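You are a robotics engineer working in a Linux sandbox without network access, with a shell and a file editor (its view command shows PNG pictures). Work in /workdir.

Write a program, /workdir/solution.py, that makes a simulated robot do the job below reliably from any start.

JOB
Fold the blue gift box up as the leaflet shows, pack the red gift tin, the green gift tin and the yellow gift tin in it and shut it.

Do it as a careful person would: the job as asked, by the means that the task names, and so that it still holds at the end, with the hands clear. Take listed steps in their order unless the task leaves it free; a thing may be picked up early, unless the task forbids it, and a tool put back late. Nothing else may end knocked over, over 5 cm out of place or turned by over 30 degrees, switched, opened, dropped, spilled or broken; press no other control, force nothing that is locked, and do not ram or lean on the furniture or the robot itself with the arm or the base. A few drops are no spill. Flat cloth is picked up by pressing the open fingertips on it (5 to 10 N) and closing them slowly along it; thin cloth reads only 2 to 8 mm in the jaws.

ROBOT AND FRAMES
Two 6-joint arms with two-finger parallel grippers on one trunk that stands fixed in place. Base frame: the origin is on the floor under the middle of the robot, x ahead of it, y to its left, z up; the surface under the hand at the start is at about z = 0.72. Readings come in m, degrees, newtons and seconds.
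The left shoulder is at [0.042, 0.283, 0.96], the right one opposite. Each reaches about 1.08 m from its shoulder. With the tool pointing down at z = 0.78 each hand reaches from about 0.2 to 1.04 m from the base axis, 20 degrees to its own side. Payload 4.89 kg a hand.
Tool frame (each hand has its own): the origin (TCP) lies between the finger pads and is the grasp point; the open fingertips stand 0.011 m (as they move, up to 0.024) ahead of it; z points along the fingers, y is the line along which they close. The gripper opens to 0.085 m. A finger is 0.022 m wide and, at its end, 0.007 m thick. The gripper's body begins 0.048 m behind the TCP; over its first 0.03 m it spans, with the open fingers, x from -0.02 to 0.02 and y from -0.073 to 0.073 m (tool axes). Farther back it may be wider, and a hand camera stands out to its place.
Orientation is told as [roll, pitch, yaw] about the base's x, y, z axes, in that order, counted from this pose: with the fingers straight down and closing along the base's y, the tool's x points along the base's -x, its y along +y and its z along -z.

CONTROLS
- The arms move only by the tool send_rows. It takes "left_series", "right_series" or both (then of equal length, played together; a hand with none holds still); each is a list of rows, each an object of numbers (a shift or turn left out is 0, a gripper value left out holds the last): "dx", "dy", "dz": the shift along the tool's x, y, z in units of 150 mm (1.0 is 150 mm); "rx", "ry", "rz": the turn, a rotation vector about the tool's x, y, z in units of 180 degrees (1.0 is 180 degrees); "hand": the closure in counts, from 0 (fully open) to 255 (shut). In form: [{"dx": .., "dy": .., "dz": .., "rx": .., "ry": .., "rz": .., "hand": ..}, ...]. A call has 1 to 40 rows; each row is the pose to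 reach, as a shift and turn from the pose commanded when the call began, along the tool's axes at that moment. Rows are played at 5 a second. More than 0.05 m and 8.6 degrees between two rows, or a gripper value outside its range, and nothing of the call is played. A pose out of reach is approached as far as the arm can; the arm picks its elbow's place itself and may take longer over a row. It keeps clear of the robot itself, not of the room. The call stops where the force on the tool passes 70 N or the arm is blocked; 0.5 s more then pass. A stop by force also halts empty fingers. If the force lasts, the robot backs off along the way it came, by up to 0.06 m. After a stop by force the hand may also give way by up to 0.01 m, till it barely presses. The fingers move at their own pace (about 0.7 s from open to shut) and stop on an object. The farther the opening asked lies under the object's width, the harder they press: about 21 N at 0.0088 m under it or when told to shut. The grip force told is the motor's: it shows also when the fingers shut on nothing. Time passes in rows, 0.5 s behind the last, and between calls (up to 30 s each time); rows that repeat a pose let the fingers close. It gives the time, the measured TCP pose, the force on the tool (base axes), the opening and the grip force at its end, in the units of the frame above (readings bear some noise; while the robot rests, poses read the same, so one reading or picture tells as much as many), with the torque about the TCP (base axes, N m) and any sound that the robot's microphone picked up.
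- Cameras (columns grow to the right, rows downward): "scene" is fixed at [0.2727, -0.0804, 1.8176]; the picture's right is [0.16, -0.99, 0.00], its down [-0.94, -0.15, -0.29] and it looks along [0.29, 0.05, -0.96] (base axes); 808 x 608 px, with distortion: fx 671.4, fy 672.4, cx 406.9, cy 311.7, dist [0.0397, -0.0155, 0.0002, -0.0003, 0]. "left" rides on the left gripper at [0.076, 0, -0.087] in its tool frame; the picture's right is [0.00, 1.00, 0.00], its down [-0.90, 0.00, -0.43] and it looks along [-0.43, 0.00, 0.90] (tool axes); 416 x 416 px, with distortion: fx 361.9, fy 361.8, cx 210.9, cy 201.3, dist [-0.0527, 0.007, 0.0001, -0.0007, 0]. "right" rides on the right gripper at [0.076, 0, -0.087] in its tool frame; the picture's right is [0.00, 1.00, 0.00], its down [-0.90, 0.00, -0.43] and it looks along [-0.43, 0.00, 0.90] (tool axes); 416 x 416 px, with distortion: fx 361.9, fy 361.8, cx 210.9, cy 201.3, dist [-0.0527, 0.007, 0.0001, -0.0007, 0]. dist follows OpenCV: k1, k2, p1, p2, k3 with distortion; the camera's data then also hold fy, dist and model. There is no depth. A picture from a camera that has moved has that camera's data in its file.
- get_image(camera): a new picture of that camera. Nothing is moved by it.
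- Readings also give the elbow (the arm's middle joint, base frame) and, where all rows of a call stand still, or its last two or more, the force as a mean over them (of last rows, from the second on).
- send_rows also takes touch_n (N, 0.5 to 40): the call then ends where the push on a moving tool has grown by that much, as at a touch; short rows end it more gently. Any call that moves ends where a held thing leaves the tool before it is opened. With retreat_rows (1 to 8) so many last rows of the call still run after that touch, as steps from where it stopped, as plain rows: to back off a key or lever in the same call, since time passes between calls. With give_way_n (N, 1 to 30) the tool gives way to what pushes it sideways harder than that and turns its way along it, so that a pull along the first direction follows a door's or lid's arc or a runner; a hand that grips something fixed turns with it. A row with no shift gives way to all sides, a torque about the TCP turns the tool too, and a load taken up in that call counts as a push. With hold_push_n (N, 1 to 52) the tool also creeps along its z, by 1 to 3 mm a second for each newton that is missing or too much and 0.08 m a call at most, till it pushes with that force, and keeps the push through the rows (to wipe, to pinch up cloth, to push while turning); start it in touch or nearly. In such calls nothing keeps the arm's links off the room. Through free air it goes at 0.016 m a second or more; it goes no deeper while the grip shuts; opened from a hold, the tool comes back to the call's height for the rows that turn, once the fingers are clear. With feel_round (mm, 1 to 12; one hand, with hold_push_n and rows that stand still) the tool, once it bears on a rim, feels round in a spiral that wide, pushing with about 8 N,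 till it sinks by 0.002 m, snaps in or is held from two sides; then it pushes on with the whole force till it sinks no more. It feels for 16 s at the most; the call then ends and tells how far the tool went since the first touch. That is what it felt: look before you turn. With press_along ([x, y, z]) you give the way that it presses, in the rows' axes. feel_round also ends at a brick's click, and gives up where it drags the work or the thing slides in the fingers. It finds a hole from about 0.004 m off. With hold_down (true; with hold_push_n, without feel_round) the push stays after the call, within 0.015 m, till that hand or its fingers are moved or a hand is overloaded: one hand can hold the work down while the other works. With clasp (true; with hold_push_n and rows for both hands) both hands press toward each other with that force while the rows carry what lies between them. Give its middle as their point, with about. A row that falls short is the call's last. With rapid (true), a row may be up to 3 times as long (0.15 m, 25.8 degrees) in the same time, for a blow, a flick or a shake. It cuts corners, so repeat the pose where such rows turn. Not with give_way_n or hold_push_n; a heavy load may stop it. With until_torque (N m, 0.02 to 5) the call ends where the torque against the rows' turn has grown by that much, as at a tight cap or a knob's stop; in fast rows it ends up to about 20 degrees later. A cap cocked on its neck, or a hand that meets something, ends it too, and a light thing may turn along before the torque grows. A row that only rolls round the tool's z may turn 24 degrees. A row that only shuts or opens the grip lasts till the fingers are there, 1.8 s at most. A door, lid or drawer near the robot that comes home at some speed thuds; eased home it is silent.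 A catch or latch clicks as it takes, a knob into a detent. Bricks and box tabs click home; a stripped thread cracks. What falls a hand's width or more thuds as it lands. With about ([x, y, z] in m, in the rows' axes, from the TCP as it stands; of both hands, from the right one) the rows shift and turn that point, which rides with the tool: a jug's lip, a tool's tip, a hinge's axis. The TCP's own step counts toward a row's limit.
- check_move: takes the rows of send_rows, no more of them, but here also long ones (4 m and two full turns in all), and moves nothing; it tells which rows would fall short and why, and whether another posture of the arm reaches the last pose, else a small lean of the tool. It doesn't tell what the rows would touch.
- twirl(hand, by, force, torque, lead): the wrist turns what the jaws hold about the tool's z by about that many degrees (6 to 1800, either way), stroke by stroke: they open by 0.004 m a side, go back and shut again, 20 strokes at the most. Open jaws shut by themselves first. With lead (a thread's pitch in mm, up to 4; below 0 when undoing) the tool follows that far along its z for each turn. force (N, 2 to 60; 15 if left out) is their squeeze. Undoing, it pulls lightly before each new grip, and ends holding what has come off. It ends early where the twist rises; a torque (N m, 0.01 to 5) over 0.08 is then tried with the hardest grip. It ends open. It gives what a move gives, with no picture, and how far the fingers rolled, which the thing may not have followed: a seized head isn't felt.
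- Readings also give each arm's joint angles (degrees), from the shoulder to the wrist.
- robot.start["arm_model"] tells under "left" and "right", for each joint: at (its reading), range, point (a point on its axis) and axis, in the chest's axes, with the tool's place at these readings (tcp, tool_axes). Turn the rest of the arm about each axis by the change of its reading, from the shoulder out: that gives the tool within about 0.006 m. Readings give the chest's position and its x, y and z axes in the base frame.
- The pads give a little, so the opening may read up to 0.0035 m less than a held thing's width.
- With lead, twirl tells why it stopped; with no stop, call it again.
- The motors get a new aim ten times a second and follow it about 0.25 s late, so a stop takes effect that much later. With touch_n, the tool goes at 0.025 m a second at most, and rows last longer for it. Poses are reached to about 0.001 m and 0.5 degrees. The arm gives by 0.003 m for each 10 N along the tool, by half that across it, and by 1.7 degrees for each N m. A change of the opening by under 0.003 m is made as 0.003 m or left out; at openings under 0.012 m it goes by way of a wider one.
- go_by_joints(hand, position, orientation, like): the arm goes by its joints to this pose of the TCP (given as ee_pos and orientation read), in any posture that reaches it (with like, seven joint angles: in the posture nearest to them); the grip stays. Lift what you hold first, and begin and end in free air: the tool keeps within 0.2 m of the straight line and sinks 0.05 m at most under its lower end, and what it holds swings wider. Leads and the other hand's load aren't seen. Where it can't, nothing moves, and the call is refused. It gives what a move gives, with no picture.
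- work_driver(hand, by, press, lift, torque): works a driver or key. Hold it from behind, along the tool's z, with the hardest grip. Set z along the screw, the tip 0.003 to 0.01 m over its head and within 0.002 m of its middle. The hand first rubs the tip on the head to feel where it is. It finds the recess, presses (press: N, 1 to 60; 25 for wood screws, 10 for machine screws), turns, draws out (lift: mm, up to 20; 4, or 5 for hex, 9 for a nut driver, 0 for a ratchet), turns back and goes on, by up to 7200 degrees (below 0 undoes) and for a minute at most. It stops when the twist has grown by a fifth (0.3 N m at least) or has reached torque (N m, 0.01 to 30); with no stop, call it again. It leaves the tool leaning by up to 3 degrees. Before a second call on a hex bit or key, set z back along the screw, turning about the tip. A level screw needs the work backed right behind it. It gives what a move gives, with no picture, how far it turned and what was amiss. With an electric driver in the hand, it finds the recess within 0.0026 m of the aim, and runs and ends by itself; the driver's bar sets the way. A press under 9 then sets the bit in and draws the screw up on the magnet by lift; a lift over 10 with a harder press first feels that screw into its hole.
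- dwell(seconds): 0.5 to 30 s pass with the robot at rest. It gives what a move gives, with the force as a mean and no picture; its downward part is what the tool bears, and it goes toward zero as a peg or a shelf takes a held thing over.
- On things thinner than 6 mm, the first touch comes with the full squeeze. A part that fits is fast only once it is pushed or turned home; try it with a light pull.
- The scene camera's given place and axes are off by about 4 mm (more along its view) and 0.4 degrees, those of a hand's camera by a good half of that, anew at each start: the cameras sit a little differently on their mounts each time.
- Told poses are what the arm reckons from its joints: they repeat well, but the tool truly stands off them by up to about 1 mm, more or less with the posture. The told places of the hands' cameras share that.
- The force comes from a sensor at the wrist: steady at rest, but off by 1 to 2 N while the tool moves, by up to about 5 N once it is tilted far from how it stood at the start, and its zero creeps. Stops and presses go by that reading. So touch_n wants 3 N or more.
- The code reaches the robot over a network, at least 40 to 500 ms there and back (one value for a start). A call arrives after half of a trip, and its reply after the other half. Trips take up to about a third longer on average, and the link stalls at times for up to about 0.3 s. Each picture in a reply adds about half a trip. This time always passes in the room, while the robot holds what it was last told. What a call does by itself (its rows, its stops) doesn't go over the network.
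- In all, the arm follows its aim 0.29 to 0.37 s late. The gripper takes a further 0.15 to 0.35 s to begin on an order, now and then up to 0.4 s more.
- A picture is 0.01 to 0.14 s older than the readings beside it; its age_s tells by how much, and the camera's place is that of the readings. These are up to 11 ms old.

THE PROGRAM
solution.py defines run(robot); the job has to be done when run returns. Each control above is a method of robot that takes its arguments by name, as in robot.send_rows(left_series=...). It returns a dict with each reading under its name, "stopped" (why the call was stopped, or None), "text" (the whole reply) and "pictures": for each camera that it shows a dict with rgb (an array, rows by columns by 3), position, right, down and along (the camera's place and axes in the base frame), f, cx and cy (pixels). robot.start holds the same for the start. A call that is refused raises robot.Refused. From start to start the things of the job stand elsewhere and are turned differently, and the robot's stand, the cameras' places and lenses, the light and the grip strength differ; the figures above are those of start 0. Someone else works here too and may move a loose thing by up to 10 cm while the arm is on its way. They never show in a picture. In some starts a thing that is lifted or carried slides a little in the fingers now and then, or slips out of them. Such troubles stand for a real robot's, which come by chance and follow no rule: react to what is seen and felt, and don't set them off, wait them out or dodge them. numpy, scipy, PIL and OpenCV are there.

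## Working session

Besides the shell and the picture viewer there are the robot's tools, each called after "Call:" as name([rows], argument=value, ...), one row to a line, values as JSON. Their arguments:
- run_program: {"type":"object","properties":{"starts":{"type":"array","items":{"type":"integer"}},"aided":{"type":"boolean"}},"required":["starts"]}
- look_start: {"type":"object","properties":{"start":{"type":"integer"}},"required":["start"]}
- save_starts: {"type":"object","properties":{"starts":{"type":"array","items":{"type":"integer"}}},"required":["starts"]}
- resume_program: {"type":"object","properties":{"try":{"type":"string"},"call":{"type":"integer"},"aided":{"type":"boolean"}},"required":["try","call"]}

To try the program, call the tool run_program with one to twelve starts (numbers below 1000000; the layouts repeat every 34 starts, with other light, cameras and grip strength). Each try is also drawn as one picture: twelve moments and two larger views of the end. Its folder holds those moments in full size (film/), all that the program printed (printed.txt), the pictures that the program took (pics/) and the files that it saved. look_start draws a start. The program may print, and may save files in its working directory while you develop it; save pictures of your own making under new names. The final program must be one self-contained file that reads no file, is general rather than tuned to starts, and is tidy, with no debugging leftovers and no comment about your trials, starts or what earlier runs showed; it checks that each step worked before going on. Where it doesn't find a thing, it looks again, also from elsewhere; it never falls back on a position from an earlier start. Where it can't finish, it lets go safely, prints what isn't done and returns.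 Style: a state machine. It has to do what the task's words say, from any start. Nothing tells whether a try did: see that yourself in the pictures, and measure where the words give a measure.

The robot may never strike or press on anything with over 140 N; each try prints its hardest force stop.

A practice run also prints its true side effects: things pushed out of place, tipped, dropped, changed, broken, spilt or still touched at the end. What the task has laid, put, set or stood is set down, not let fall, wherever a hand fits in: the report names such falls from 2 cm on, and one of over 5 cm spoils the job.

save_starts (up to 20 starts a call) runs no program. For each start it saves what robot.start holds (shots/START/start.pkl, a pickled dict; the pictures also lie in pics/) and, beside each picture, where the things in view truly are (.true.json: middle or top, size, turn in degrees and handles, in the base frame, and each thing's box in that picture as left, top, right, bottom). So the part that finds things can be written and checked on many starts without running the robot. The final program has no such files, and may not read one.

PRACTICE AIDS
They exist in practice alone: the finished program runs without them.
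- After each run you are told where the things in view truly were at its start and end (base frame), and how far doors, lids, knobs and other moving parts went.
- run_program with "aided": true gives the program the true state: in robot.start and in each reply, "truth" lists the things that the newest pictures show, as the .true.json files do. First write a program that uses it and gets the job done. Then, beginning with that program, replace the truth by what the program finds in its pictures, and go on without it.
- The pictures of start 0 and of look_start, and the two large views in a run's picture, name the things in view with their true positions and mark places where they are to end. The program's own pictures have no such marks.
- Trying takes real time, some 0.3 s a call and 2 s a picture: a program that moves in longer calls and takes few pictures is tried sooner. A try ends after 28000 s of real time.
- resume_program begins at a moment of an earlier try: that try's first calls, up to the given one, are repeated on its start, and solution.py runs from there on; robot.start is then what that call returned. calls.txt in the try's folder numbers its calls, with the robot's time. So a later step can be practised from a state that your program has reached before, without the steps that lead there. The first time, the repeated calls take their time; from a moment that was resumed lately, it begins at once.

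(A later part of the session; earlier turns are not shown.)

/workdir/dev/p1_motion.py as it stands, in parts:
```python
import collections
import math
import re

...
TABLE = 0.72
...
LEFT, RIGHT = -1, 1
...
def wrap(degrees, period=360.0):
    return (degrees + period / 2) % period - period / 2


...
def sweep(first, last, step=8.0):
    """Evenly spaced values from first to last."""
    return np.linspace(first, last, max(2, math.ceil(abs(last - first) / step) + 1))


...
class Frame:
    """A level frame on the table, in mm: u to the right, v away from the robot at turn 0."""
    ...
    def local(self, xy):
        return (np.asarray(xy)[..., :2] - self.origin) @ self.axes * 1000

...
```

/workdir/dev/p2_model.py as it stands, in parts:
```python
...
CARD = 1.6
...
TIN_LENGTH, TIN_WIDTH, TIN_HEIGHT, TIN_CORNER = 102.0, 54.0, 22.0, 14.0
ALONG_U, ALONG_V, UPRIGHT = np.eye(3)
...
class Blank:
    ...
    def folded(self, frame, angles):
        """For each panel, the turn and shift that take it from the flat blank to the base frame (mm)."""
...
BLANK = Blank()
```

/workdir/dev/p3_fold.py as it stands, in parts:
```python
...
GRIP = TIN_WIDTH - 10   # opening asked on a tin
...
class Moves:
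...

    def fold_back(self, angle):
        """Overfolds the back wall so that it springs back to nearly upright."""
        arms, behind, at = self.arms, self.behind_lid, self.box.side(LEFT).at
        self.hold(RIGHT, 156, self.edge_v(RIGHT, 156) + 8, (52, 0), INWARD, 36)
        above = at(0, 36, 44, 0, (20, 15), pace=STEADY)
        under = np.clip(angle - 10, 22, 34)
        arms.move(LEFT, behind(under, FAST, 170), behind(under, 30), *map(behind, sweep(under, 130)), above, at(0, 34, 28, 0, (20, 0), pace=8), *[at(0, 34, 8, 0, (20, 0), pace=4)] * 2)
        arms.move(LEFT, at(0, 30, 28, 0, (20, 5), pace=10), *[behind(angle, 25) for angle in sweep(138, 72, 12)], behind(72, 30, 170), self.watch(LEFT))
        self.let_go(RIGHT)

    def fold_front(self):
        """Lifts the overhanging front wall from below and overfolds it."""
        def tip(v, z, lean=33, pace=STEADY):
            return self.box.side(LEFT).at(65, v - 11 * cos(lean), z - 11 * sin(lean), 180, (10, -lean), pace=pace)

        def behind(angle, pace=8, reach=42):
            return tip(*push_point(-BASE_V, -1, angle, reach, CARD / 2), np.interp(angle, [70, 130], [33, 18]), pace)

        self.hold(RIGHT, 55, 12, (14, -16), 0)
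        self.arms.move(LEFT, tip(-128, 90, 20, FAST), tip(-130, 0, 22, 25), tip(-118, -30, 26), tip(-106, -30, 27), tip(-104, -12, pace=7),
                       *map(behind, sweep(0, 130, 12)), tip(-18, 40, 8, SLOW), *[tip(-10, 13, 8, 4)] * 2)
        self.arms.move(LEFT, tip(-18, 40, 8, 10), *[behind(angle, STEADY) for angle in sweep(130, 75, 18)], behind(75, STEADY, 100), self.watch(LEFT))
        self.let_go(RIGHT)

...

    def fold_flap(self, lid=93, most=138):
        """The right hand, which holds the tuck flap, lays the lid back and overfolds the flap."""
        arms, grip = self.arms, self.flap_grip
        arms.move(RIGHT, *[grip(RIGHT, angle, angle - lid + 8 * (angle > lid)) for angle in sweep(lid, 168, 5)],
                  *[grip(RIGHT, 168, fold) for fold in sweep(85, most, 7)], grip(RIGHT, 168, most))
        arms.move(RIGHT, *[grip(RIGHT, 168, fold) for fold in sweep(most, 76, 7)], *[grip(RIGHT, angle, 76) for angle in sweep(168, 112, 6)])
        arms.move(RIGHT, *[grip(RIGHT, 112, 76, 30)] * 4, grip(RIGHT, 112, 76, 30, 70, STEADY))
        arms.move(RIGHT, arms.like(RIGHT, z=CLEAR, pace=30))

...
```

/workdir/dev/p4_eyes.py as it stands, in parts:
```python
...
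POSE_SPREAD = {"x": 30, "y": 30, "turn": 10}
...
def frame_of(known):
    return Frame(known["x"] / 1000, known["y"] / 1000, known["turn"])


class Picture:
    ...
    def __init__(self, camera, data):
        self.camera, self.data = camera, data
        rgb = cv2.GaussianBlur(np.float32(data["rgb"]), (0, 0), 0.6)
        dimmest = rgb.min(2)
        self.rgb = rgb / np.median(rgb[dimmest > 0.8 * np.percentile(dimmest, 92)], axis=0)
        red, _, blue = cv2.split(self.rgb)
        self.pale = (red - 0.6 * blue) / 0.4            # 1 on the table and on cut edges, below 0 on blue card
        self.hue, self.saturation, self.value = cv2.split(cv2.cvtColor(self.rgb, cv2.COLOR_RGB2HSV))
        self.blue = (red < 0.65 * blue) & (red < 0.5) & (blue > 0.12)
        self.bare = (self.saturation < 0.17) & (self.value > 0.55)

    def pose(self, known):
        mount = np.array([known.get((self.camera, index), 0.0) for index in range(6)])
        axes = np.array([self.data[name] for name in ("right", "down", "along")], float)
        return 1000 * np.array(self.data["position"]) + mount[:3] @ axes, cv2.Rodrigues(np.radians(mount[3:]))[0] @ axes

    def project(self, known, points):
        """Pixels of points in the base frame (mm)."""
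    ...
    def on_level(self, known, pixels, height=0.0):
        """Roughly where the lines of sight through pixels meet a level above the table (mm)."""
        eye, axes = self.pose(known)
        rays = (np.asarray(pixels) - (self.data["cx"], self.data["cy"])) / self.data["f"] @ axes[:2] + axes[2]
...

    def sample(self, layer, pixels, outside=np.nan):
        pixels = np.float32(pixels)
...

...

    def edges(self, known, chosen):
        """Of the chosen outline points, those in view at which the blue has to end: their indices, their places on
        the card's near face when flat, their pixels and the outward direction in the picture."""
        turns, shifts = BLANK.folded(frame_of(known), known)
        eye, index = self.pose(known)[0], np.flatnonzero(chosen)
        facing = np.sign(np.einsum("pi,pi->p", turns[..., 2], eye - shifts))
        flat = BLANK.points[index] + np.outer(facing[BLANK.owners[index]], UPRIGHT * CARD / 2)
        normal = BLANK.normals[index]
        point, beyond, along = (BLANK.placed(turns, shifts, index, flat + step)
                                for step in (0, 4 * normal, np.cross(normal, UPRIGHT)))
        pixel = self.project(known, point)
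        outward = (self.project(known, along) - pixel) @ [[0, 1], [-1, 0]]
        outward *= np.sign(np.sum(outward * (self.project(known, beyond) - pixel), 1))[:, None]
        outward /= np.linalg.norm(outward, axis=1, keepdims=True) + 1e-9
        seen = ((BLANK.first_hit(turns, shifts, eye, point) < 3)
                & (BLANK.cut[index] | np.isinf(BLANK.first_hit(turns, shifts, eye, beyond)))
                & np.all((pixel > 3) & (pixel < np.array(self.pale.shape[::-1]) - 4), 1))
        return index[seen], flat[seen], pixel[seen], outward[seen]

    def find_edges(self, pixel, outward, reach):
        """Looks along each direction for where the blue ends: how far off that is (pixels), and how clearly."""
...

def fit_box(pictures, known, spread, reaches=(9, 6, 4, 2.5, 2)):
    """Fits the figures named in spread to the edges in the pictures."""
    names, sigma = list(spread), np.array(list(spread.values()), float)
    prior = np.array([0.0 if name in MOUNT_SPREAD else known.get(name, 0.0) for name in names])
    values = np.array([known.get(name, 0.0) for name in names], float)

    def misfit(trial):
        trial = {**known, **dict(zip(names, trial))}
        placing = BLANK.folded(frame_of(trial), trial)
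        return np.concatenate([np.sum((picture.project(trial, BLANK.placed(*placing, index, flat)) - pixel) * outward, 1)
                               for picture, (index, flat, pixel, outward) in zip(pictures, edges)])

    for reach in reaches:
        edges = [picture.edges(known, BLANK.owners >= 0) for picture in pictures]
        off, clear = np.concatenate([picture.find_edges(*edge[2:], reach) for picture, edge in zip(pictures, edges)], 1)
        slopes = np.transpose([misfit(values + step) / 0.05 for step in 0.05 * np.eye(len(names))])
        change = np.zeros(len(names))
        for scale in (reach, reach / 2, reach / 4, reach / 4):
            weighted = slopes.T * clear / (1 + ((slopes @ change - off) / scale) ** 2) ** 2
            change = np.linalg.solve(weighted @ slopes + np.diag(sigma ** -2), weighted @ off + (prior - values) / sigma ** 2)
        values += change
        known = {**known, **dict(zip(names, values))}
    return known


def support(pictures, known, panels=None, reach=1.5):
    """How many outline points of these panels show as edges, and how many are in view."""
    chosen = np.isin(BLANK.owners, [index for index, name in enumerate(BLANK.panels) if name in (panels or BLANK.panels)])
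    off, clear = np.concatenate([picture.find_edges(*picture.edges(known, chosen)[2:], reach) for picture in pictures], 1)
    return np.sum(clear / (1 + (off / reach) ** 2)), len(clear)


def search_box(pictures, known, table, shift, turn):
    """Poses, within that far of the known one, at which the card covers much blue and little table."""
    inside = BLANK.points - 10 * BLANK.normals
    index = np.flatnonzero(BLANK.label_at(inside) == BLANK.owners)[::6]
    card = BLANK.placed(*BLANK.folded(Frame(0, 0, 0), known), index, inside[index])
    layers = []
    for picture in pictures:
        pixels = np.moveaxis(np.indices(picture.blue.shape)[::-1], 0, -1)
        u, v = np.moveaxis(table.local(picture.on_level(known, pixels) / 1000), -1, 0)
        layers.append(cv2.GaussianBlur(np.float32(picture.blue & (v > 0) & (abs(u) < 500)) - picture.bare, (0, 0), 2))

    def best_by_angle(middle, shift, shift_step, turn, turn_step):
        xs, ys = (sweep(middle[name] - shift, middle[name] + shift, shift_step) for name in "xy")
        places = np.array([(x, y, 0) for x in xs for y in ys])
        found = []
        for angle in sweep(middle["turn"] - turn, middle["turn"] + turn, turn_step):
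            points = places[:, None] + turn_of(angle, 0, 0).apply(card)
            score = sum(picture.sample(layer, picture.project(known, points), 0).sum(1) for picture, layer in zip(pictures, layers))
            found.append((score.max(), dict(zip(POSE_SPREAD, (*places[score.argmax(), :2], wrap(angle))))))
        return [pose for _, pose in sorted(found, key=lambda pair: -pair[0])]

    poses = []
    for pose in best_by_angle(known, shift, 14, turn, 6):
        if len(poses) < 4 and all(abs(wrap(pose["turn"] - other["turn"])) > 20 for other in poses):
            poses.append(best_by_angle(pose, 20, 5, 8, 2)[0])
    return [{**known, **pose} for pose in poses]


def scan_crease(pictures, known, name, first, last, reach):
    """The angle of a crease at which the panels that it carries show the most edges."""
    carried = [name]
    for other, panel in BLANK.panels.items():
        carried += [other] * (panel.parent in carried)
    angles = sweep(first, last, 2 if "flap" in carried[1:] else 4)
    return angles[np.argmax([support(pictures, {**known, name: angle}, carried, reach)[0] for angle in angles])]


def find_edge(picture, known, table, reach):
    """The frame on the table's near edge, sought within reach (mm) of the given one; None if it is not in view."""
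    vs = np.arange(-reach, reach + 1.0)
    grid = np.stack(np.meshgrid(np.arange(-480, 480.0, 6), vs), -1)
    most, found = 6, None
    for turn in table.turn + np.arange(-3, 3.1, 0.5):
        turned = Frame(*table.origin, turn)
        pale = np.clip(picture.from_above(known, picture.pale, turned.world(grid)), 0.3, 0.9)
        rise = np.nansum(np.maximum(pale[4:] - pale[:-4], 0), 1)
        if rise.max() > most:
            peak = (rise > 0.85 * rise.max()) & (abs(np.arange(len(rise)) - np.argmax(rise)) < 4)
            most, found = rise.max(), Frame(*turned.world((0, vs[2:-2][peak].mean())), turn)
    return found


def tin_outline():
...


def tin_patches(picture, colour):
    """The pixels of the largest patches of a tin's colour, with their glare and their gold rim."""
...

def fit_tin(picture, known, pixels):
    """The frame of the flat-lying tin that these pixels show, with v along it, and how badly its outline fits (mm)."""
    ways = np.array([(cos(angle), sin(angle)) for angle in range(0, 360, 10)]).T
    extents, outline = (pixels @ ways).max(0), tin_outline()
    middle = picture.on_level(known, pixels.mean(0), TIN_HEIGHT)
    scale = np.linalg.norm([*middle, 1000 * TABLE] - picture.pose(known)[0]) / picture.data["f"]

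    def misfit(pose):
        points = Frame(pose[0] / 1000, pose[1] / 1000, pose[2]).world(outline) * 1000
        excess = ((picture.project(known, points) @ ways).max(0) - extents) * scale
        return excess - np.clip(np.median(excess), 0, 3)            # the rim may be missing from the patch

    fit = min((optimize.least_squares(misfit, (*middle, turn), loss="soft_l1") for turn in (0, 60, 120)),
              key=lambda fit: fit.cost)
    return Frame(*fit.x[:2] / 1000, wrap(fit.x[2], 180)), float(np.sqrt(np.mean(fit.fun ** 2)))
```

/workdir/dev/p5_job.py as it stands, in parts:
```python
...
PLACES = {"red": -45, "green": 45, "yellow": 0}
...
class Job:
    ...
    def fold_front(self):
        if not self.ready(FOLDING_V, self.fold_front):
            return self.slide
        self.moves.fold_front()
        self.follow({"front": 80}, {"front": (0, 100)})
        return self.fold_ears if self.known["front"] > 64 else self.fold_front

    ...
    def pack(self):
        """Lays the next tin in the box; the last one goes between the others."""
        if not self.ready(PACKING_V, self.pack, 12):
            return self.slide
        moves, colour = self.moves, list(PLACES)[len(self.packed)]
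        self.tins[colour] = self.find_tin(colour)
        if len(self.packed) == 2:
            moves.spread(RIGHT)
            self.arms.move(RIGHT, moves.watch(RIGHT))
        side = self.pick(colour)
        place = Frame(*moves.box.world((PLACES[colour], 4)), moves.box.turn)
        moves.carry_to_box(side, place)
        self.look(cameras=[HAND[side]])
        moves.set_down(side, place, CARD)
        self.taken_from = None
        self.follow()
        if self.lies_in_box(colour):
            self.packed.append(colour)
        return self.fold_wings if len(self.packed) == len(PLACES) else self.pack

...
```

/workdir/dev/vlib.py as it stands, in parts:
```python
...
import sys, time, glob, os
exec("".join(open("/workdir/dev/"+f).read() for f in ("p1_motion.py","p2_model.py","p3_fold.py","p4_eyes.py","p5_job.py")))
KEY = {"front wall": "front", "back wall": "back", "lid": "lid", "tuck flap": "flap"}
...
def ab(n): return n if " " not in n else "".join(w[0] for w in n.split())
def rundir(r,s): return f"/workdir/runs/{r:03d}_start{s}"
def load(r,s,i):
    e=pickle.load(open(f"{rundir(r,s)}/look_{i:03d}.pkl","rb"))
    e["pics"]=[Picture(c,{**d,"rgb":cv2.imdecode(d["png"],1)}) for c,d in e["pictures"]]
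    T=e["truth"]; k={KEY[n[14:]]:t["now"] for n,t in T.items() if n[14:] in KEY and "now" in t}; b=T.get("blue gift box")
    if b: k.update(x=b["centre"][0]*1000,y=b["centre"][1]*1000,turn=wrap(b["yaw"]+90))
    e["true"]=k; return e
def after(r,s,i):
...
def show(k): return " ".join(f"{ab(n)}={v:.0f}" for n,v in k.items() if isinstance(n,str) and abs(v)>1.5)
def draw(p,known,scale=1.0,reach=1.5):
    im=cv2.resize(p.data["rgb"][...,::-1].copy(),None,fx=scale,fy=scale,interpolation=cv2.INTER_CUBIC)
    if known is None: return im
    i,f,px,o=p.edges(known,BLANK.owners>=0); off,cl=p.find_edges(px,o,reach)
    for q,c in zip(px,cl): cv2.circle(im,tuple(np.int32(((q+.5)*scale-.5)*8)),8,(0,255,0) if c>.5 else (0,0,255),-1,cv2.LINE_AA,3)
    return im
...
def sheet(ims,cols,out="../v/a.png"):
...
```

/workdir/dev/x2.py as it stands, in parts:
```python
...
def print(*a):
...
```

View /workdir/v/a.png

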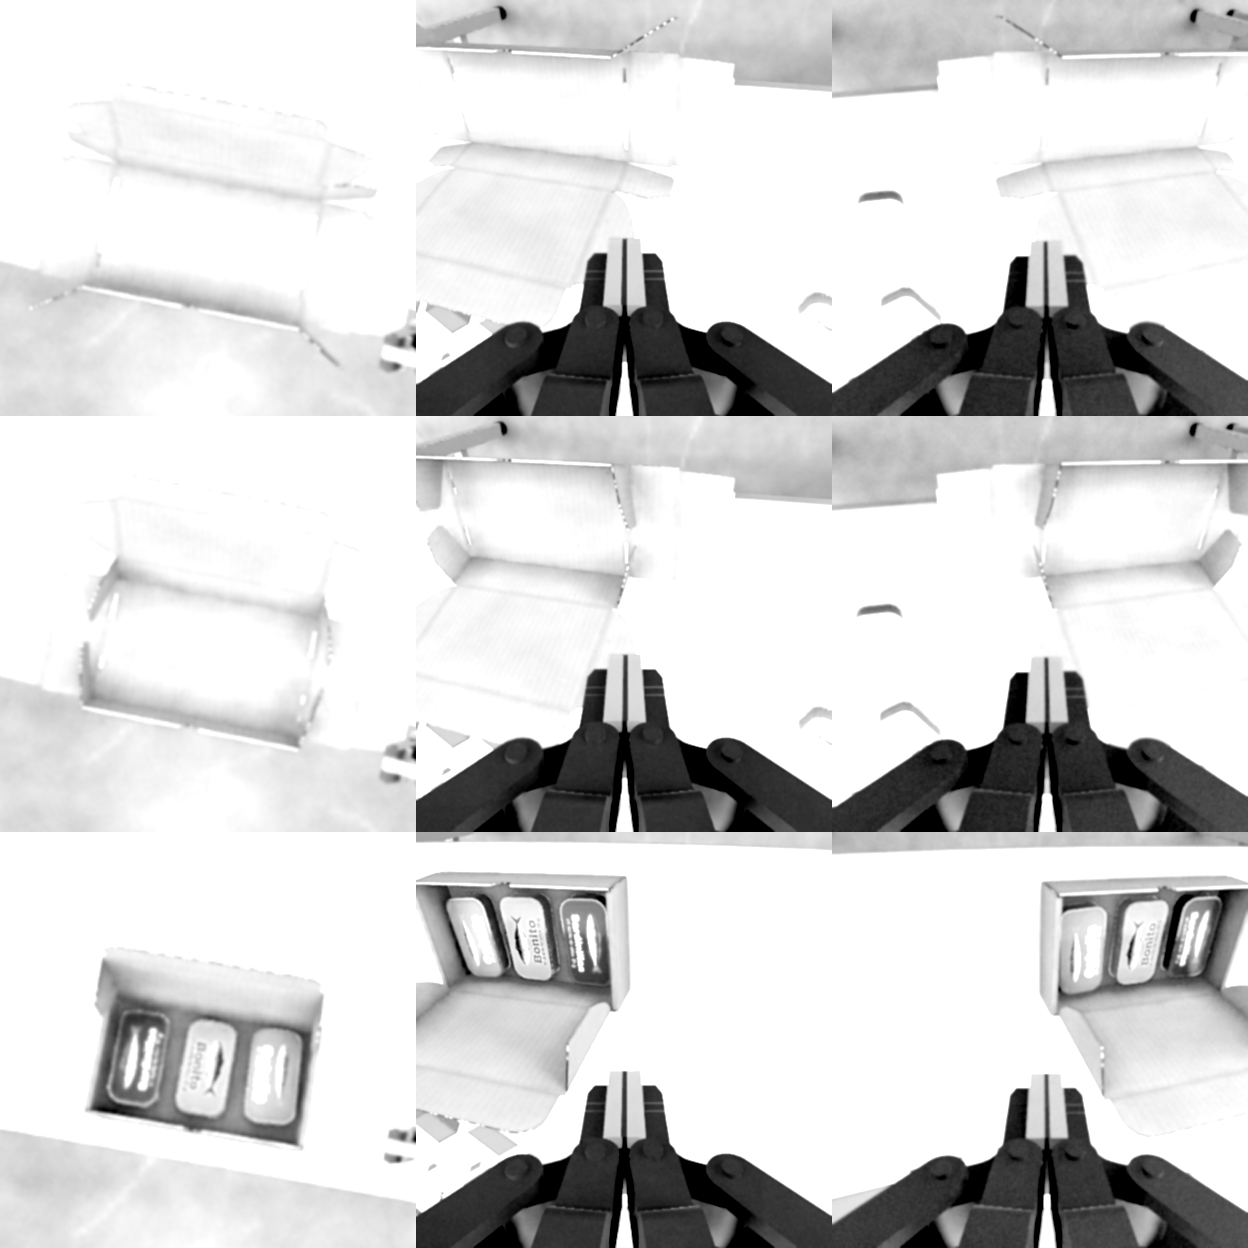

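```bash
cd /workdir/dev; cat > v5.py <<'E'
exec(open('/workdir/dev/vlib.py').read())
def looks(runs):
    for d in sorted(glob.glob("/workdir/runs/0*_start*")):
        r,s=int(d.split("/")[-1][:3]),int(d.split("start")[1])
        if r not in runs: continue
        for f in sorted(glob.glob(d+"/look_*.pkl")):
            i=int(f[-7:-4]); e=pickle.load(open(f,"rb"))
            if e["args"] is not None and len(e["pictures"])==3: yield r,s,i
def strength(p,pixel,outward,reach,tau):
    if not len(pixel): return np.zeros(0)
    if not hasattr(p,"shade"): p.shade=np.log(p.rgb[...,1]+p.rgb[...,2]+0.05)
    steps=np.arange(-reach-1.5,reach+1.6,1.0); along=outward@[[0,1],[-1,0]]
    line=pixel[:,None]+steps[:,None]*outward[:,None]
    sh=np.mean([p.sample(p.shade,line+t*along[:,None]) for t in (-2,0,2)],0)
    step=np.nan_to_num(np.abs(sh[:,3:]-sh[:,:-3]).max(1))
    card=p.sample(p.blue,line,0).max(1)
    return card*(np.clip(step/tau,0,1)-0.5)
def curve(pics,k,name,angles,reach,tau):
    carried=[name]
    for other,panel in BLANK.panels.items(): carried+=[other]*(panel.parent in carried)
    chosen=np.isin(BLANK.owners,[i for i,n in enumerate(BLANK.panels) if n in carried])
    return np.array([sum(strength(p,*p.edges({**k,name:a},chosen)[2:],reach,tau).sum() for p in pics) for a in angles])
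if __name__=="__main__":
  res=collections.defaultdict(list)
  for r,s,i in looks([28]):
    if s not in (73,76,92,99): continue
    e=load(r,s,i); n=after(r,s,i)
    if n is None or e["state"] not in ("fold_front","fold_ears","fold_wings","fold_back","fold_flap"): continue
    k={**n,**e["true"]}; out=[]
    for name in BLANK.panels:
        if name in e["true"] and ("ear" in name and e["state"] in("fold_front","fold_ears") or "wing" in name or name=="flap"):
            A=sweep(-48,120,4); o=[]
            for tau in (0.15,0.3):
                c=curve(e["pics"],k,name,A,1,tau); b=A[c.argmax()]; o.append(f"{b-k[name]:+.0f}/{c.max()-c[abs(A-b)>16].max():.0f}")
            out.append(f"{ab(name)}({k[name]:.0f}):"+",".join(o))
    print(s,i,*out)
E
time python3 v5.py
```

```text
73 17 flap(0):-4/21,-4/21 lw(6):+2/13,-2/14 rw(0):+0/16,-4/17
73 18 flap(0):-4/20,-4/19 lfe(-33):+33/1,+1/1 lw(6):-2/12,-6/13 rfe(-33):+1/5,-3/4 rw(0):+0/15,-4/13
73 19 flap(0):+0/21,+0/21 lfe(78):+2/5,+2/6 lbe(75):+1/22,+1/15 lw(6):-2/12,-2/13 rfe(77):-1/7,-1/6 rbe(76):-4/20,-4/16 rw(0):+4/18,+0/17
73 37 flap(2):+6/39,+6/39 lw(88):+8/22,+8/20 rw(89):-1/13,-1/14
73 38 flap(73):+19/21,+15/13 lw(88):+4/17,+4/11 rw(89):+3/6,-17/1
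76 13 flap(-0):+0/24,+0/23 lw(6):+6/8,+2/9 rw(0):+0/15,+0/17
76 14 flap(-0):+0/23,+0/22 lfe(-33):+33/2,+37/1 lw(6):+2/6,+2/10 rfe(-33):-3/10,-3/13 rw(0):+4/16,+4/18
76 15 flap(-0):+0/22,+0/22 lfe(76):-0/16,-0/17 lbe(76):+0/22,+0/20 lw(6):+2/14,+2/20 rfe(76):-0/22,-0/21 rbe(74):-2/17,-2/12 rw(0):+4/16,+4/18
76 32 flap(2):+6/35,+6/39 lw(88):+4/8,+4/6 rw(89):+3/11,+3/11
76 33 flap(74):+14/36,+14/23 lw(88):-0/13,-0/19 rw(89):+3/17,+3/10
92 14 lw(57):-1/11,-5/12
92 16 flap(0):-4/21,-8/21 lw(57):+11/15,-5/11 rw(0):-4/19,-4/23
92 17 flap(0):+0/24,+0/24 lfe(-33):+33/1,+33/9 lw(56):-0/9,-0/9 rfe(-33):+33/1,+33/1 rw(0):-4/15,-4/18
92 18 flap(0):+0/23,+0/24 lfe(76):-0/11,-0/10 lbe(75):+1/22,+1/15 lw(56):-0/14,-0/20 rfe(76):-0/11,-0/8 rbe(74):+2/17,+2/16 rw(1):-1/12,-1/13
92 37 flap(1):+7/39,+7/39 lw(88):+0/21,+0/22 rw(88):+4/4,+4/8
92 38 flap(72):+20/7,-0/3 lw(88):+4/6,-8/22 rw(88):-16/8,-16/20
99 7 flap(-0):-4/23,-4/22 lw(6):+2/12,+2/13 rw(0):+0/16,+0/20
99 8 flap(-0):+0/23,+0/24 lfe(-34):+34/3,+34/2 lw(6):+2/8,+2/11 rfe(-34):+2/3,+2/3 rw(0):-4/12,-4/13
99 9 flap(-0):+0/22,-4/21 lfe(77):-1/14,-1/15 lbe(77):-1/15,-1/18 lw(6):+2/20,+2/21 rfe(78):-2/20,-2/18 rbe(75):-3/18,-3/11 rw(0):-8/12,-8/16
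99 26 flap(1):+7/35,+7/31 lw(89):+3/11,+3/12 rw(89):+3/18,+3/17
99 27 flap(73):+19/20,+19/15 lw(89):-1/9,-1/12 rw(89):+3/16,+3/8
real	0m24.426s
user	0m24.197s
sys	0m0.350s
```

```bash
cd /workdir/dev; python3 - <<'E'
exec(open('/workdir/dev/vlib.py').read())
for s,i in ((73,20),(99,11),(99,9),(99,2)):
    e=load(28,s,i); pics=e["pics"]; k={**e["known"],**((e["args"] or [{}])[0])}; T=e["true"]
    print(s,i,"prior",show(k),"\n   true",show(T), "mounts", np.round([v for n,v in k.items() if not isinstance(n,str)],1))
    for sig in (4,1.5):
        spread={**POSE_SPREAD,**{n:sig for n in list(BLANK.panels)[1:]}}; t=k
        for reaches in ((7,4,3),(3,2,2)): t=fit_box(pics,t,spread,reaches)
        print("   ",sig,np.round([t[n]-T[n] for n in POSE_SPREAD],1),show({n:t[n] for n in ("back","front","lid","flap")}),np.round(support(pics,t)))
    t={**k,**T}
    for reaches in ((3,2,2),): t=fit_box(pics,t,spread,reaches)
    print("    from truth",np.round([t[n]-T[n] for n in POSE_SPREAD],1),show({n:t[n] for n in ("back","front","lid","flap")}),np.round(support(pics,t)))
E
```

```text
73 20 prior front=88 back=88 lfe=75 lbe=74 lw=8 lo=-2 rfe=90 rbe=90 ro=90 rt=90 ri=90 x=576 
   true lw=6 rt=94 lfe=78 rfe=90 ro=90 ri=85 lbe=75 rbe=90 x=577 mounts [ 0.1  0.4  1.2 -0.1 -0.  -0.1  0.9  0.5  0.3 -0.1 -0.   0.1 -0.9  2.5
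  4.  -0.1 -0.1  0.1]
    4 [ 2.1 -0.1  0.1] back=88 front=84 lid=-3 [ 521. 1170.]
    1.5 [ 1.1 -0.2 -0. ] back=87 front=85 lid=-2 [ 515. 1156.]
    from truth [ 0.6 -0.1 -0.1] back=87 front=86 lid=-2 [ 502. 1143.]
99 11 prior front=88 back=88 lid=-4 lfe=90 lbe=90 lw=7 lo=90 lt=90 li=90 rfe=90 rbe=90 rw=2 ro=89 rt=90 ri=90 x=582 y=2 
   true lw=6 rt=94 lt=94 lfe=90 rfe=90 ro=90 ri=85 lo=90 li=86 x=588 y=5 turn=-5 mounts [ 0.7  0.1  0.5 -0.1 -0.3 -0.1  2.   1.2 -0.3  0.  -0.1  0.2 -0.2  3.7
  1.1  0.1  0.  -0.1]
    4 [ 5.3 -0.7 -0.2] back=94 front=83 lid=-5 [ 598. 1209.]
    1.5 [ 5.1 -0.6 -0.2] back=93 front=83 lid=-4 [ 569. 1145.]
    from truth [ 0.2 -0.2 -0.1] back=89 front=88 [ 548. 1158.]
99 9 prior front=83 back=79 lfe=77 lbe=77 lw=6 rfe=77 rbe=77 x=575 y=2 
   true lw=6 rfe=78 lfe=77 lbe=77 rbe=75 x=576 y=2 mounts [ 0.7  0.1  0.5 -0.1 -0.3 -0.1  2.   1.2 -0.3  0.  -0.1  0.2 -0.2  3.7
  1.1  0.1  0.  -0.1]
    4 [ 2.5 -0.3  0.6] back=77 front=76 lid=-2 [562. 986.]
    1.5 [ 2.4 -0.3  0.6] back=77 front=76 [562. 988.]
    from truth [ 2.3 -0.2  0.5] back=77 front=76 [520. 983.]
99 2 prior x=571 
   true x=577 y=2 mounts [ 0.3  1.1 -1.2 -0.  -0.3 -0.1  0.9 -0.3 -2.3 -0.1 -0.2  0.1 -0.7  1.3
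 -1.   0.2  0.1 -0.1]
    4 [-2.7 -1.2  0.5] lid=2 [463. 727.]
    1.5 [-2.8 -1.2  0.5]  [463. 727.]
    from truth [-2.8 -1.2  0.5]  [463. 727.]
```

```bash
cd /workdir/dev; grep -hE "^  L[0-9]+ (red|green|yellow)" ../runs/028_start{73,76,92,99}/log.txt | grep "0.733" | cut -c1-110; python3 - <<'E'
exec(open('/workdir/dev/vlib.py').read())
ims=[]
for s,i in ((76,21),(76,22),(76,25),(76,26),(76,29),(76,30),(76,20),(92,37)):
    e=load(28,s,i); ims.append(draw(e["pics"][-1],None))
sheet(ims,4)
E
```

```text
  L27 red ([0.649, 0.045, 0.733], 0.0, 0) err ([1.0, -0.1], 0.2)
  L32 green ([0.649, -0.045, 0.733], 180.0, 0) err ([1.8, -1.8], 2.0)
  L36 yellow ([0.649, 0.0, 0.733], 0.0, 0) err ([2.5, 1.2], -0.1)
  L23 red ([0.653, 0.046, 0.733], 0.0, 0) err ([1.0, 2.4], -0.2)
  L27 green ([0.653, -0.044, 0.733], 179.0, 0) err ([0.7, -0.5], -0.1)
  L31 yellow ([0.652, 0.001, 0.733], -180.0, 0) err ([-0.6, 0.3], -0.8)
  L1 red ([0.678, -0.33, 0.733], -171.0, 0) err ([0.8, 1.3], -0.1)
  L2 red ([0.678, -0.33, 0.733], -171.0, 0) err ([1.1, 2.0], -0.3)
  L28 red ([0.703, 0.046, 0.733], -179.0, 0) err ([0.7, 3.3], -0.5)
  L32 green ([0.703, -0.044, 0.733], 1.0, 0) err ([2.2, 1.8], -1.2)
  L17 red ([0.648, 0.045, 0.733], 180.0, 0) err ([1.1, 2.7], -0.4)
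  L21 green ([0.645, -0.045, 0.733], 0.0, 0) err ([1.6, -0.1], -0.6)
  L25 yellow ([0.647, 0.0, 0.733], -1.0, 0) err ([1.4, 0.7], -1.3)
```

View /workdir/v/a.png

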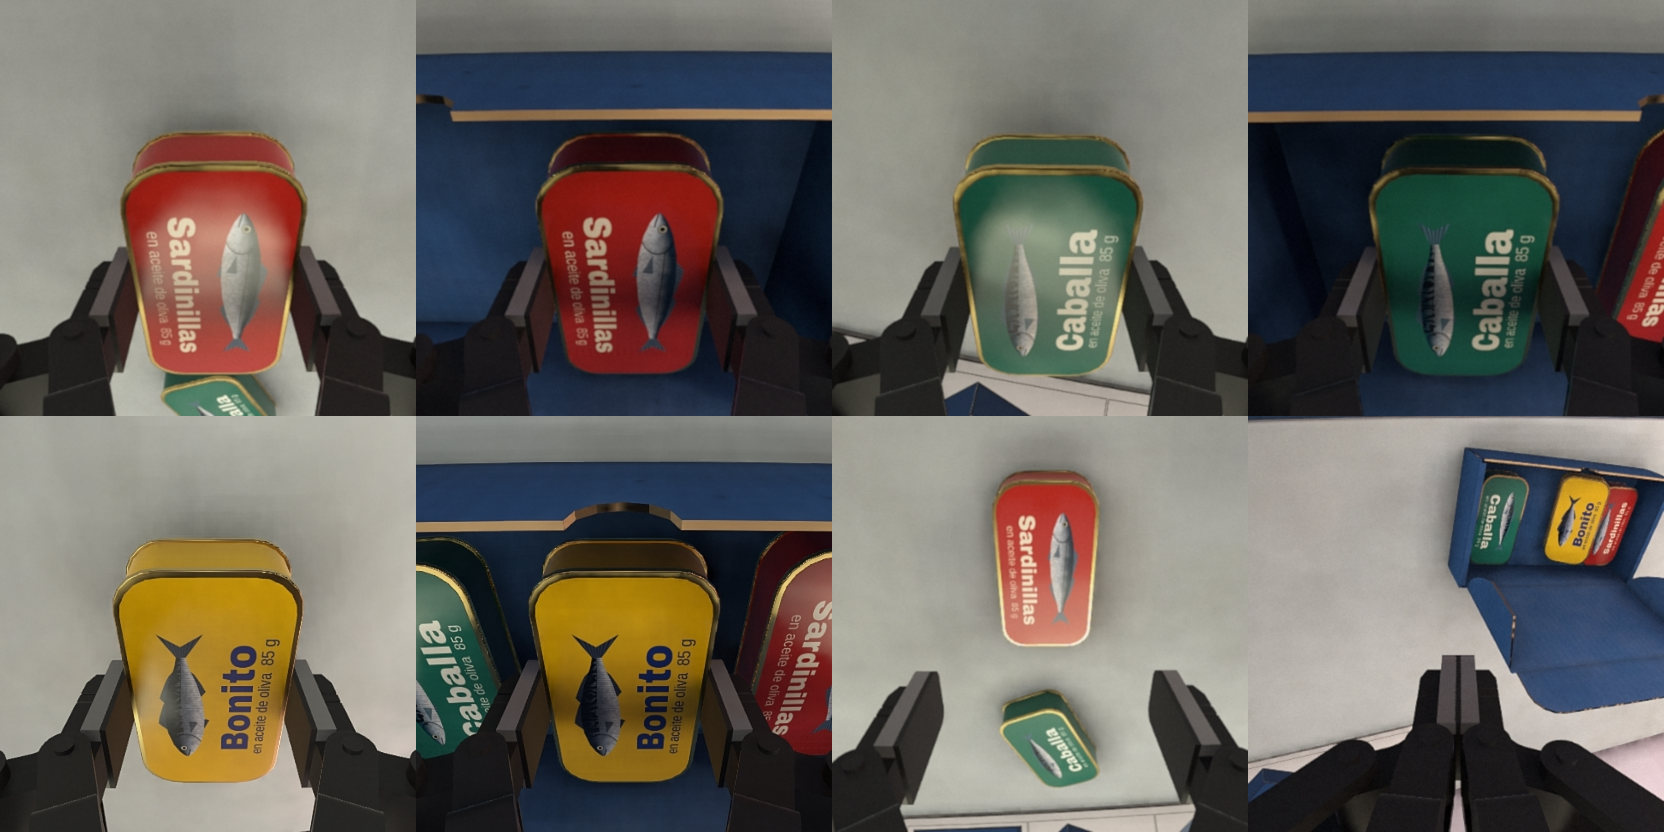

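```bash
cd /workdir/dev; python3 - <<'E'
def sub(f,a,b):
    s=open(f).read(); assert s.count(a)==1,(f,a,s.count(a)); open(f,'w').write(s.replace(a,b))
def between(f,a,b,new):
    s=open(f).read(); i=s.index(a); j=s.index(b,i) if b else len(s); open(f,'w').write(s[:i]+new+s[j:])
f='p4_eyes.py'
sub(f,'''        red, _, blue = cv2.split(self.rgb)
''','''        red, green, blue = cv2.split(self.rgb)
        self.shade = np.log(green + blue + 0.05)
''')
sub(f,'''

def fit_box(''','''
    def contrast(self, pixel, outward, reach):
        """How clearly the card's shade changes across each of these places, from -0.5 to 0.5."""
        if not len(pixel):
            return np.zeros(0)
        lines = pixel[:, None] + np.arange(-reach - 1.5, reach + 1.6)[:, None] * outward[:, None]
        along = (outward @ [[0, 1], [-1, 0]])[:, None]
        shade = np.mean([self.sample(self.shade, lines + step * along) for step in (-2, 0, 2)], 0)
        change = np.nan_to_num(np.abs(shade[:, 3:] - shade[:, :-3]).max(1))
        return self.sample(self.blue, lines, 0).max(1) * (np.clip(change / 0.2, 0, 1) - 0.5)


def fit_box(''')
between(f,'def support(','def search_box','''def support(pictures, known):
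    """How many outline points show as edges, and how many are in view."""
    off, clear = np.concatenate([picture.find_edges(*picture.edges(known)[2:], 1.5) for picture in pictures], 1)
    return np.sum(clear / (1 + (off / 1.5) ** 2)), len(clear)


''')
sub(f,'''    def edges(self, known, chosen):
        """Of the chosen outline points, those in view at which the blue has to end: their indices, their places on
        the card's near face when flat, their pixels and the outward direction in the picture."""''','''    def edges(self, known, panels=tuple(BLANK.panels)):
        """The outline points of these panels that are in view and at which the card ends: their indices, their
        places on the card's near face when flat, their pixels and the outward direction in the picture."""''')
sub(f,'''eye, index = self.pose(known)[0], np.flatnonzero(chosen)''','''eye = self.pose(known)[0]
        index = np.flatnonzero(np.isin(list(BLANK.panels), panels)[BLANK.owners])''')
sub(f,'''picture.edges(known, BLANK.owners >= 0)''','''picture.edges(known)''')
between(f,'def scan_crease','def find_edge(','''def span(name, first, last):
    """The angles among which to seek one crease."""
    return [{name: angle} for angle in sweep(first, last, 2 if name in ("back", "lid") else 4)]


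def choose_angles(pictures, known, choices, reach):
    """Of several settings of some creases, the one at which the panels that they carry show best."""
    carried = list(choices[0])
    for name, panel in BLANK.panels.items():
        carried += [name] * (panel.parent in carried)

    def score(angles):
        total = 0.0
        for picture in pictures:
            pixel, outward = picture.edges({**known, **angles}, carried)[2:]
            off, clear = picture.find_edges(pixel, outward, reach + 0.5)
            total += np.sum(0.5 * clear / (1 + (off / (reach + 0.5)) ** 2) + picture.contrast(pixel, outward, reach))
        return total

    return max(choices, key=score)


def refit_box(pictures, known, table, spread, choices):
    """The box as the pictures show it, sought where it was and wherever else they show much blue."""
    def settle(trial):
        for reach, reaches in ((3, (7, 4, 3)), (1, (3, 2, 2))):
            for angles in choices:
                trial = {**trial, **choose_angles(pictures, trial, angles, reach)}
            trial = fit_box(pictures, trial, spread, reaches)
        return trial

    elsewhere = [trial for trial in search_box(pictures, known, table, 130, 42)[:2]
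                 if max(abs(wrap(trial[name] - known[name])) for name in POSE_SPREAD) > 4]
    fits = [settle(trial) for trial in (known, *elsewhere)]
    return max(fits, key=lambda fit: support(pictures, fit)[0] * (1.05 if fit is fits[0] else 1))


def lid_by_print(pictures, known):
    """The lid's crease angle at which the print on its outside coincides in two pictures; None if there is none."""
    lid, index = BLANK.panels["lid"], list(BLANK.panels).index("lid")
    flat = lid.crease + np.stack(np.meshgrid(sweep(-85, 85, 2), sweep(15, 115, 2), [-CARD / 2]), -1)[:, :, 0]
    layers = [cv2.GaussianBlur(picture.pale, (0, 0), 1.2) for picture in pictures]
    best, found = 0.6, None
    for angle in sweep(36, 96, 1):
        turns, shifts = BLANK.folded(frame_of(known), {**known, "lid": angle})
        views = [picture.sample(layer, picture.project(known, flat @ turns[index].T + shifts[index]))
                 for picture, layer in zip(pictures, layers)]
        views = [view - cv2.blur(np.nan_to_num(view), (9, 9)) for view in views]
        for one, other in itertools.combinations(views, 2):
            both = np.isfinite(one + other)
            if both.mean() > 0.4 and (match := np.corrcoef(one[both], other[both])[0, 1]) > best:
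                best, found = match, angle
    return found


''')
sub(f,'''def fit_tin(picture, known, pixels):''','''def fit_tin(picture, known, pixels, floor):''')
sub(f,'''extents, outline = (pixels @ ways).max(0), tin_outline()
    middle = picture.on_level(known, pixels.mean(0), TIN_HEIGHT)
    scale = np.linalg.norm([*middle, 1000 * TABLE] - picture.pose(known)[0]) / picture.data["f"]''','''extents, outline = (pixels @ ways).max(0), tin_outline() + floor * UPRIGHT
    middle = picture.on_level(known, pixels.mean(0), floor + TIN_HEIGHT)
    scale = np.linalg.norm([*middle, 1000 * TABLE + floor] - picture.pose(known)[0]) / picture.data["f"]''')
sub('p1_motion.py','import collections\n','import collections\nimport itertools\n')
sub('vlib.py','p.edges(known,BLANK.owners>=0)','p.edges(known)')
E
cat > v6.py <<'E'
exec(open('/workdir/dev/vlib.py').read())
import v5
for s,ii in ((73,(38,39,40,41)),(76,(33,34,35,36)),(92,(39,40)),(99,(28,29))):
    for i in ii:
        if not os.path.exists(f"{rundir(28,s)}/look_{i:03d}.pkl"): continue
        e=load(28,s,i); k={**e["known"],"back":90}; t=time.time()
        print(s,i,e["true"].get("lid"),e["true"].get("back"),lid_by_print(e["pics"],k),[lid_by_print(pp,k) for pp in itertools.combinations(e["pics"],2)],round(time.time()-t,1))
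for s in (73,76,92,99):
  for f in sorted(glob.glob(rundir(28,s)+"/look_*.pkl")):
    i=int(f[-7:-4]); e=load(28,s,i)
    if len(e["pics"])!=1 or e["pics"][0].camera=="scene": continue
    p=e["pics"][0]; side=LEFT if p.camera=="left" else RIGHT; w=e["ways"][side]
    if w[6]!=GRIP: continue
    for c in PLACES:
        t=e["truth"].get(c+" gift tin")
        if t and np.linalg.norm(w[:2]-t["centre"][:2])<0.03:
            z=(w[2]-TABLE)*1000; fr,mis=min((fit_tin(p,e["known"],q,z-9) for q in tin_patches(p,c)),key=lambda x:x[1]); h=Frame(*w[:2],w[3])
            print(s,i,c,round(z),"true",h.local(t["centre"]).round(1),round(t["centre"][2]*1000-720-z),"seen",h.local(fr.origin).round(1),round(wrap(fr.turn-w[3],180),1),round(mis,1))
E
python3 v6.py
```

```text
73 38 -35.2 None None [None, None, None] 0.2
73 39 52.8 91.4 54.0 [np.float64(54.0), np.float64(54.0), np.float64(54.0)] 0.2
73 40 91.5 90.4 92.0 [np.float64(92.0), np.float64(92.0), np.float64(92.0)] 0.2
76 33 -35.2 None None [None, None, None] 0.2
76 34 52.6 91.4 54.0 [np.float64(54.0), np.float64(54.0), np.float64(54.0)] 0.2
76 35 91.1 90.7 92.0 [np.float64(91.0), np.float64(92.0), np.float64(91.0)] 0.2
76 36 91.4 90.4 92.0 [np.float64(91.0), np.float64(92.0), np.float64(91.0)] 0.2
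92 39 91.0 90.9 91.0 [np.float64(92.0), np.float64(90.0), np.float64(91.0)] 0.2
92 40 91.5 90.4 91.0 [np.float64(92.0), np.float64(90.0), np.float64(91.0)] 0.2
99 28 90.7 91.1 91.0 [np.float64(91.0), np.float64(92.0), np.float64(92.0)] 0.2
73 3 red 40 true [0.5 0.2] 2 seen [-10.5   7.8] 22.8 8.3
73 6 green 40 true [ 0.  -0.4] 2 seen [-0.7  4.5] -0.1 2.4
73 25 red 40 true [-0.3 -2.4] 3 seen [0.3 6.6] -0.1 1.9
73 26 red 22 true [-0.9 -1.4] 3 seen [-7.4  7.1] 26.6 10.1
73 30 green 40 true [ 0.2 -2.1] 2 seen [-0.3  4. ] 0.3 2.3
73 31 green 22 true [-1.  -1.5] 3 seen [-0.3  4.5] -0.1 2.2
73 34 yellow 40 true [ 0.7 -0.6] 2 seen [-0.5 -0.3] 0.2 0.8
73 35 yellow 22 true [-0.7 -1.6] 2 seen [-1.7  0.7] 1.8 2.0
76 3 red 40 true [ 0.1 -0.6] 1 seen [-6.9  8.2] 12.1 3.2
76 6 green 40 true [-0.8 -0.3] 2 seen [-0.9  5. ] -1.6 2.2
76 21 red 40 true [-0.2  1.4] 3 seen [-8.3 10.4] 19.0 4.6
76 22 red 22 true [-0.2  1.8] 2 seen [ 6.5 10.1] -20.2 8.8
76 25 green 40 true [-0.8  2.6] 4 seen [-0.2  8.8] -1.8 2.5
76 26 green 22 true [-0.2  3.1] 3 seen [0.  7.7] -1.8 2.5
76 29 yellow 40 true [-0.5  0.8] 1 seen [-0.5 -0.1] -0.0 0.6
76 30 yellow 22 true [-0.2  0.8] 2 seen [0.3 0.3] 0.6 1.4
92 3 red 40 true [-0.2 -1. ] 4 seen [-0.9  7.4] -0.1 2.6
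92 6 yellow 40 true [ 0.2 -0.6] 2 seen [-1.7 -0.4] -0.2 1.1
92 26 red 40 true [0.5 0. ] 3 seen [8.6 7.9] -19.6 4.5
92 27 red 22 true [0.  1.3] 2 seen [6.  8.6] -24.7 9.1
92 30 green 40 true [ 0.  -0.8] 5 seen [0.1 9.1] 0.1 2.2
92 31 green 22 true [0.1 0.3] 3 seen [-0.1  8.9] 0.0 2.1
92 34 yellow 40 true [ 1.5 -0.3] 2 seen [0.1 0.3] -0.5 0.8
92 35 yellow 22 true [2.2 0.8] 12 seen [-15.3  -9.9] 82.5 10.6
99 15 red 40 true [0.1 0.7] 2 seen [-0.   6.2] -0.2 2.3
99 16 red 22 true [-0.1  0.6] 2 seen [4.5 8.2] -14.4 9.5
99 19 green 40 true [-0.1 -2.4] 2 seen [-0.8  3.7] 0.6 1.9
99 20 green 22 true [-0.3 -2.1] 2 seen [-0.2  2.9] -0.1 1.4
99 23 yellow 40 true [ 0.4 -0.8] 3 seen [-0.1  0.6] -1.1 0.9
99 24 yellow 22 true [-0.2 -0.2] 3 seen [-0.7  1.4] -1.3 1.6
```

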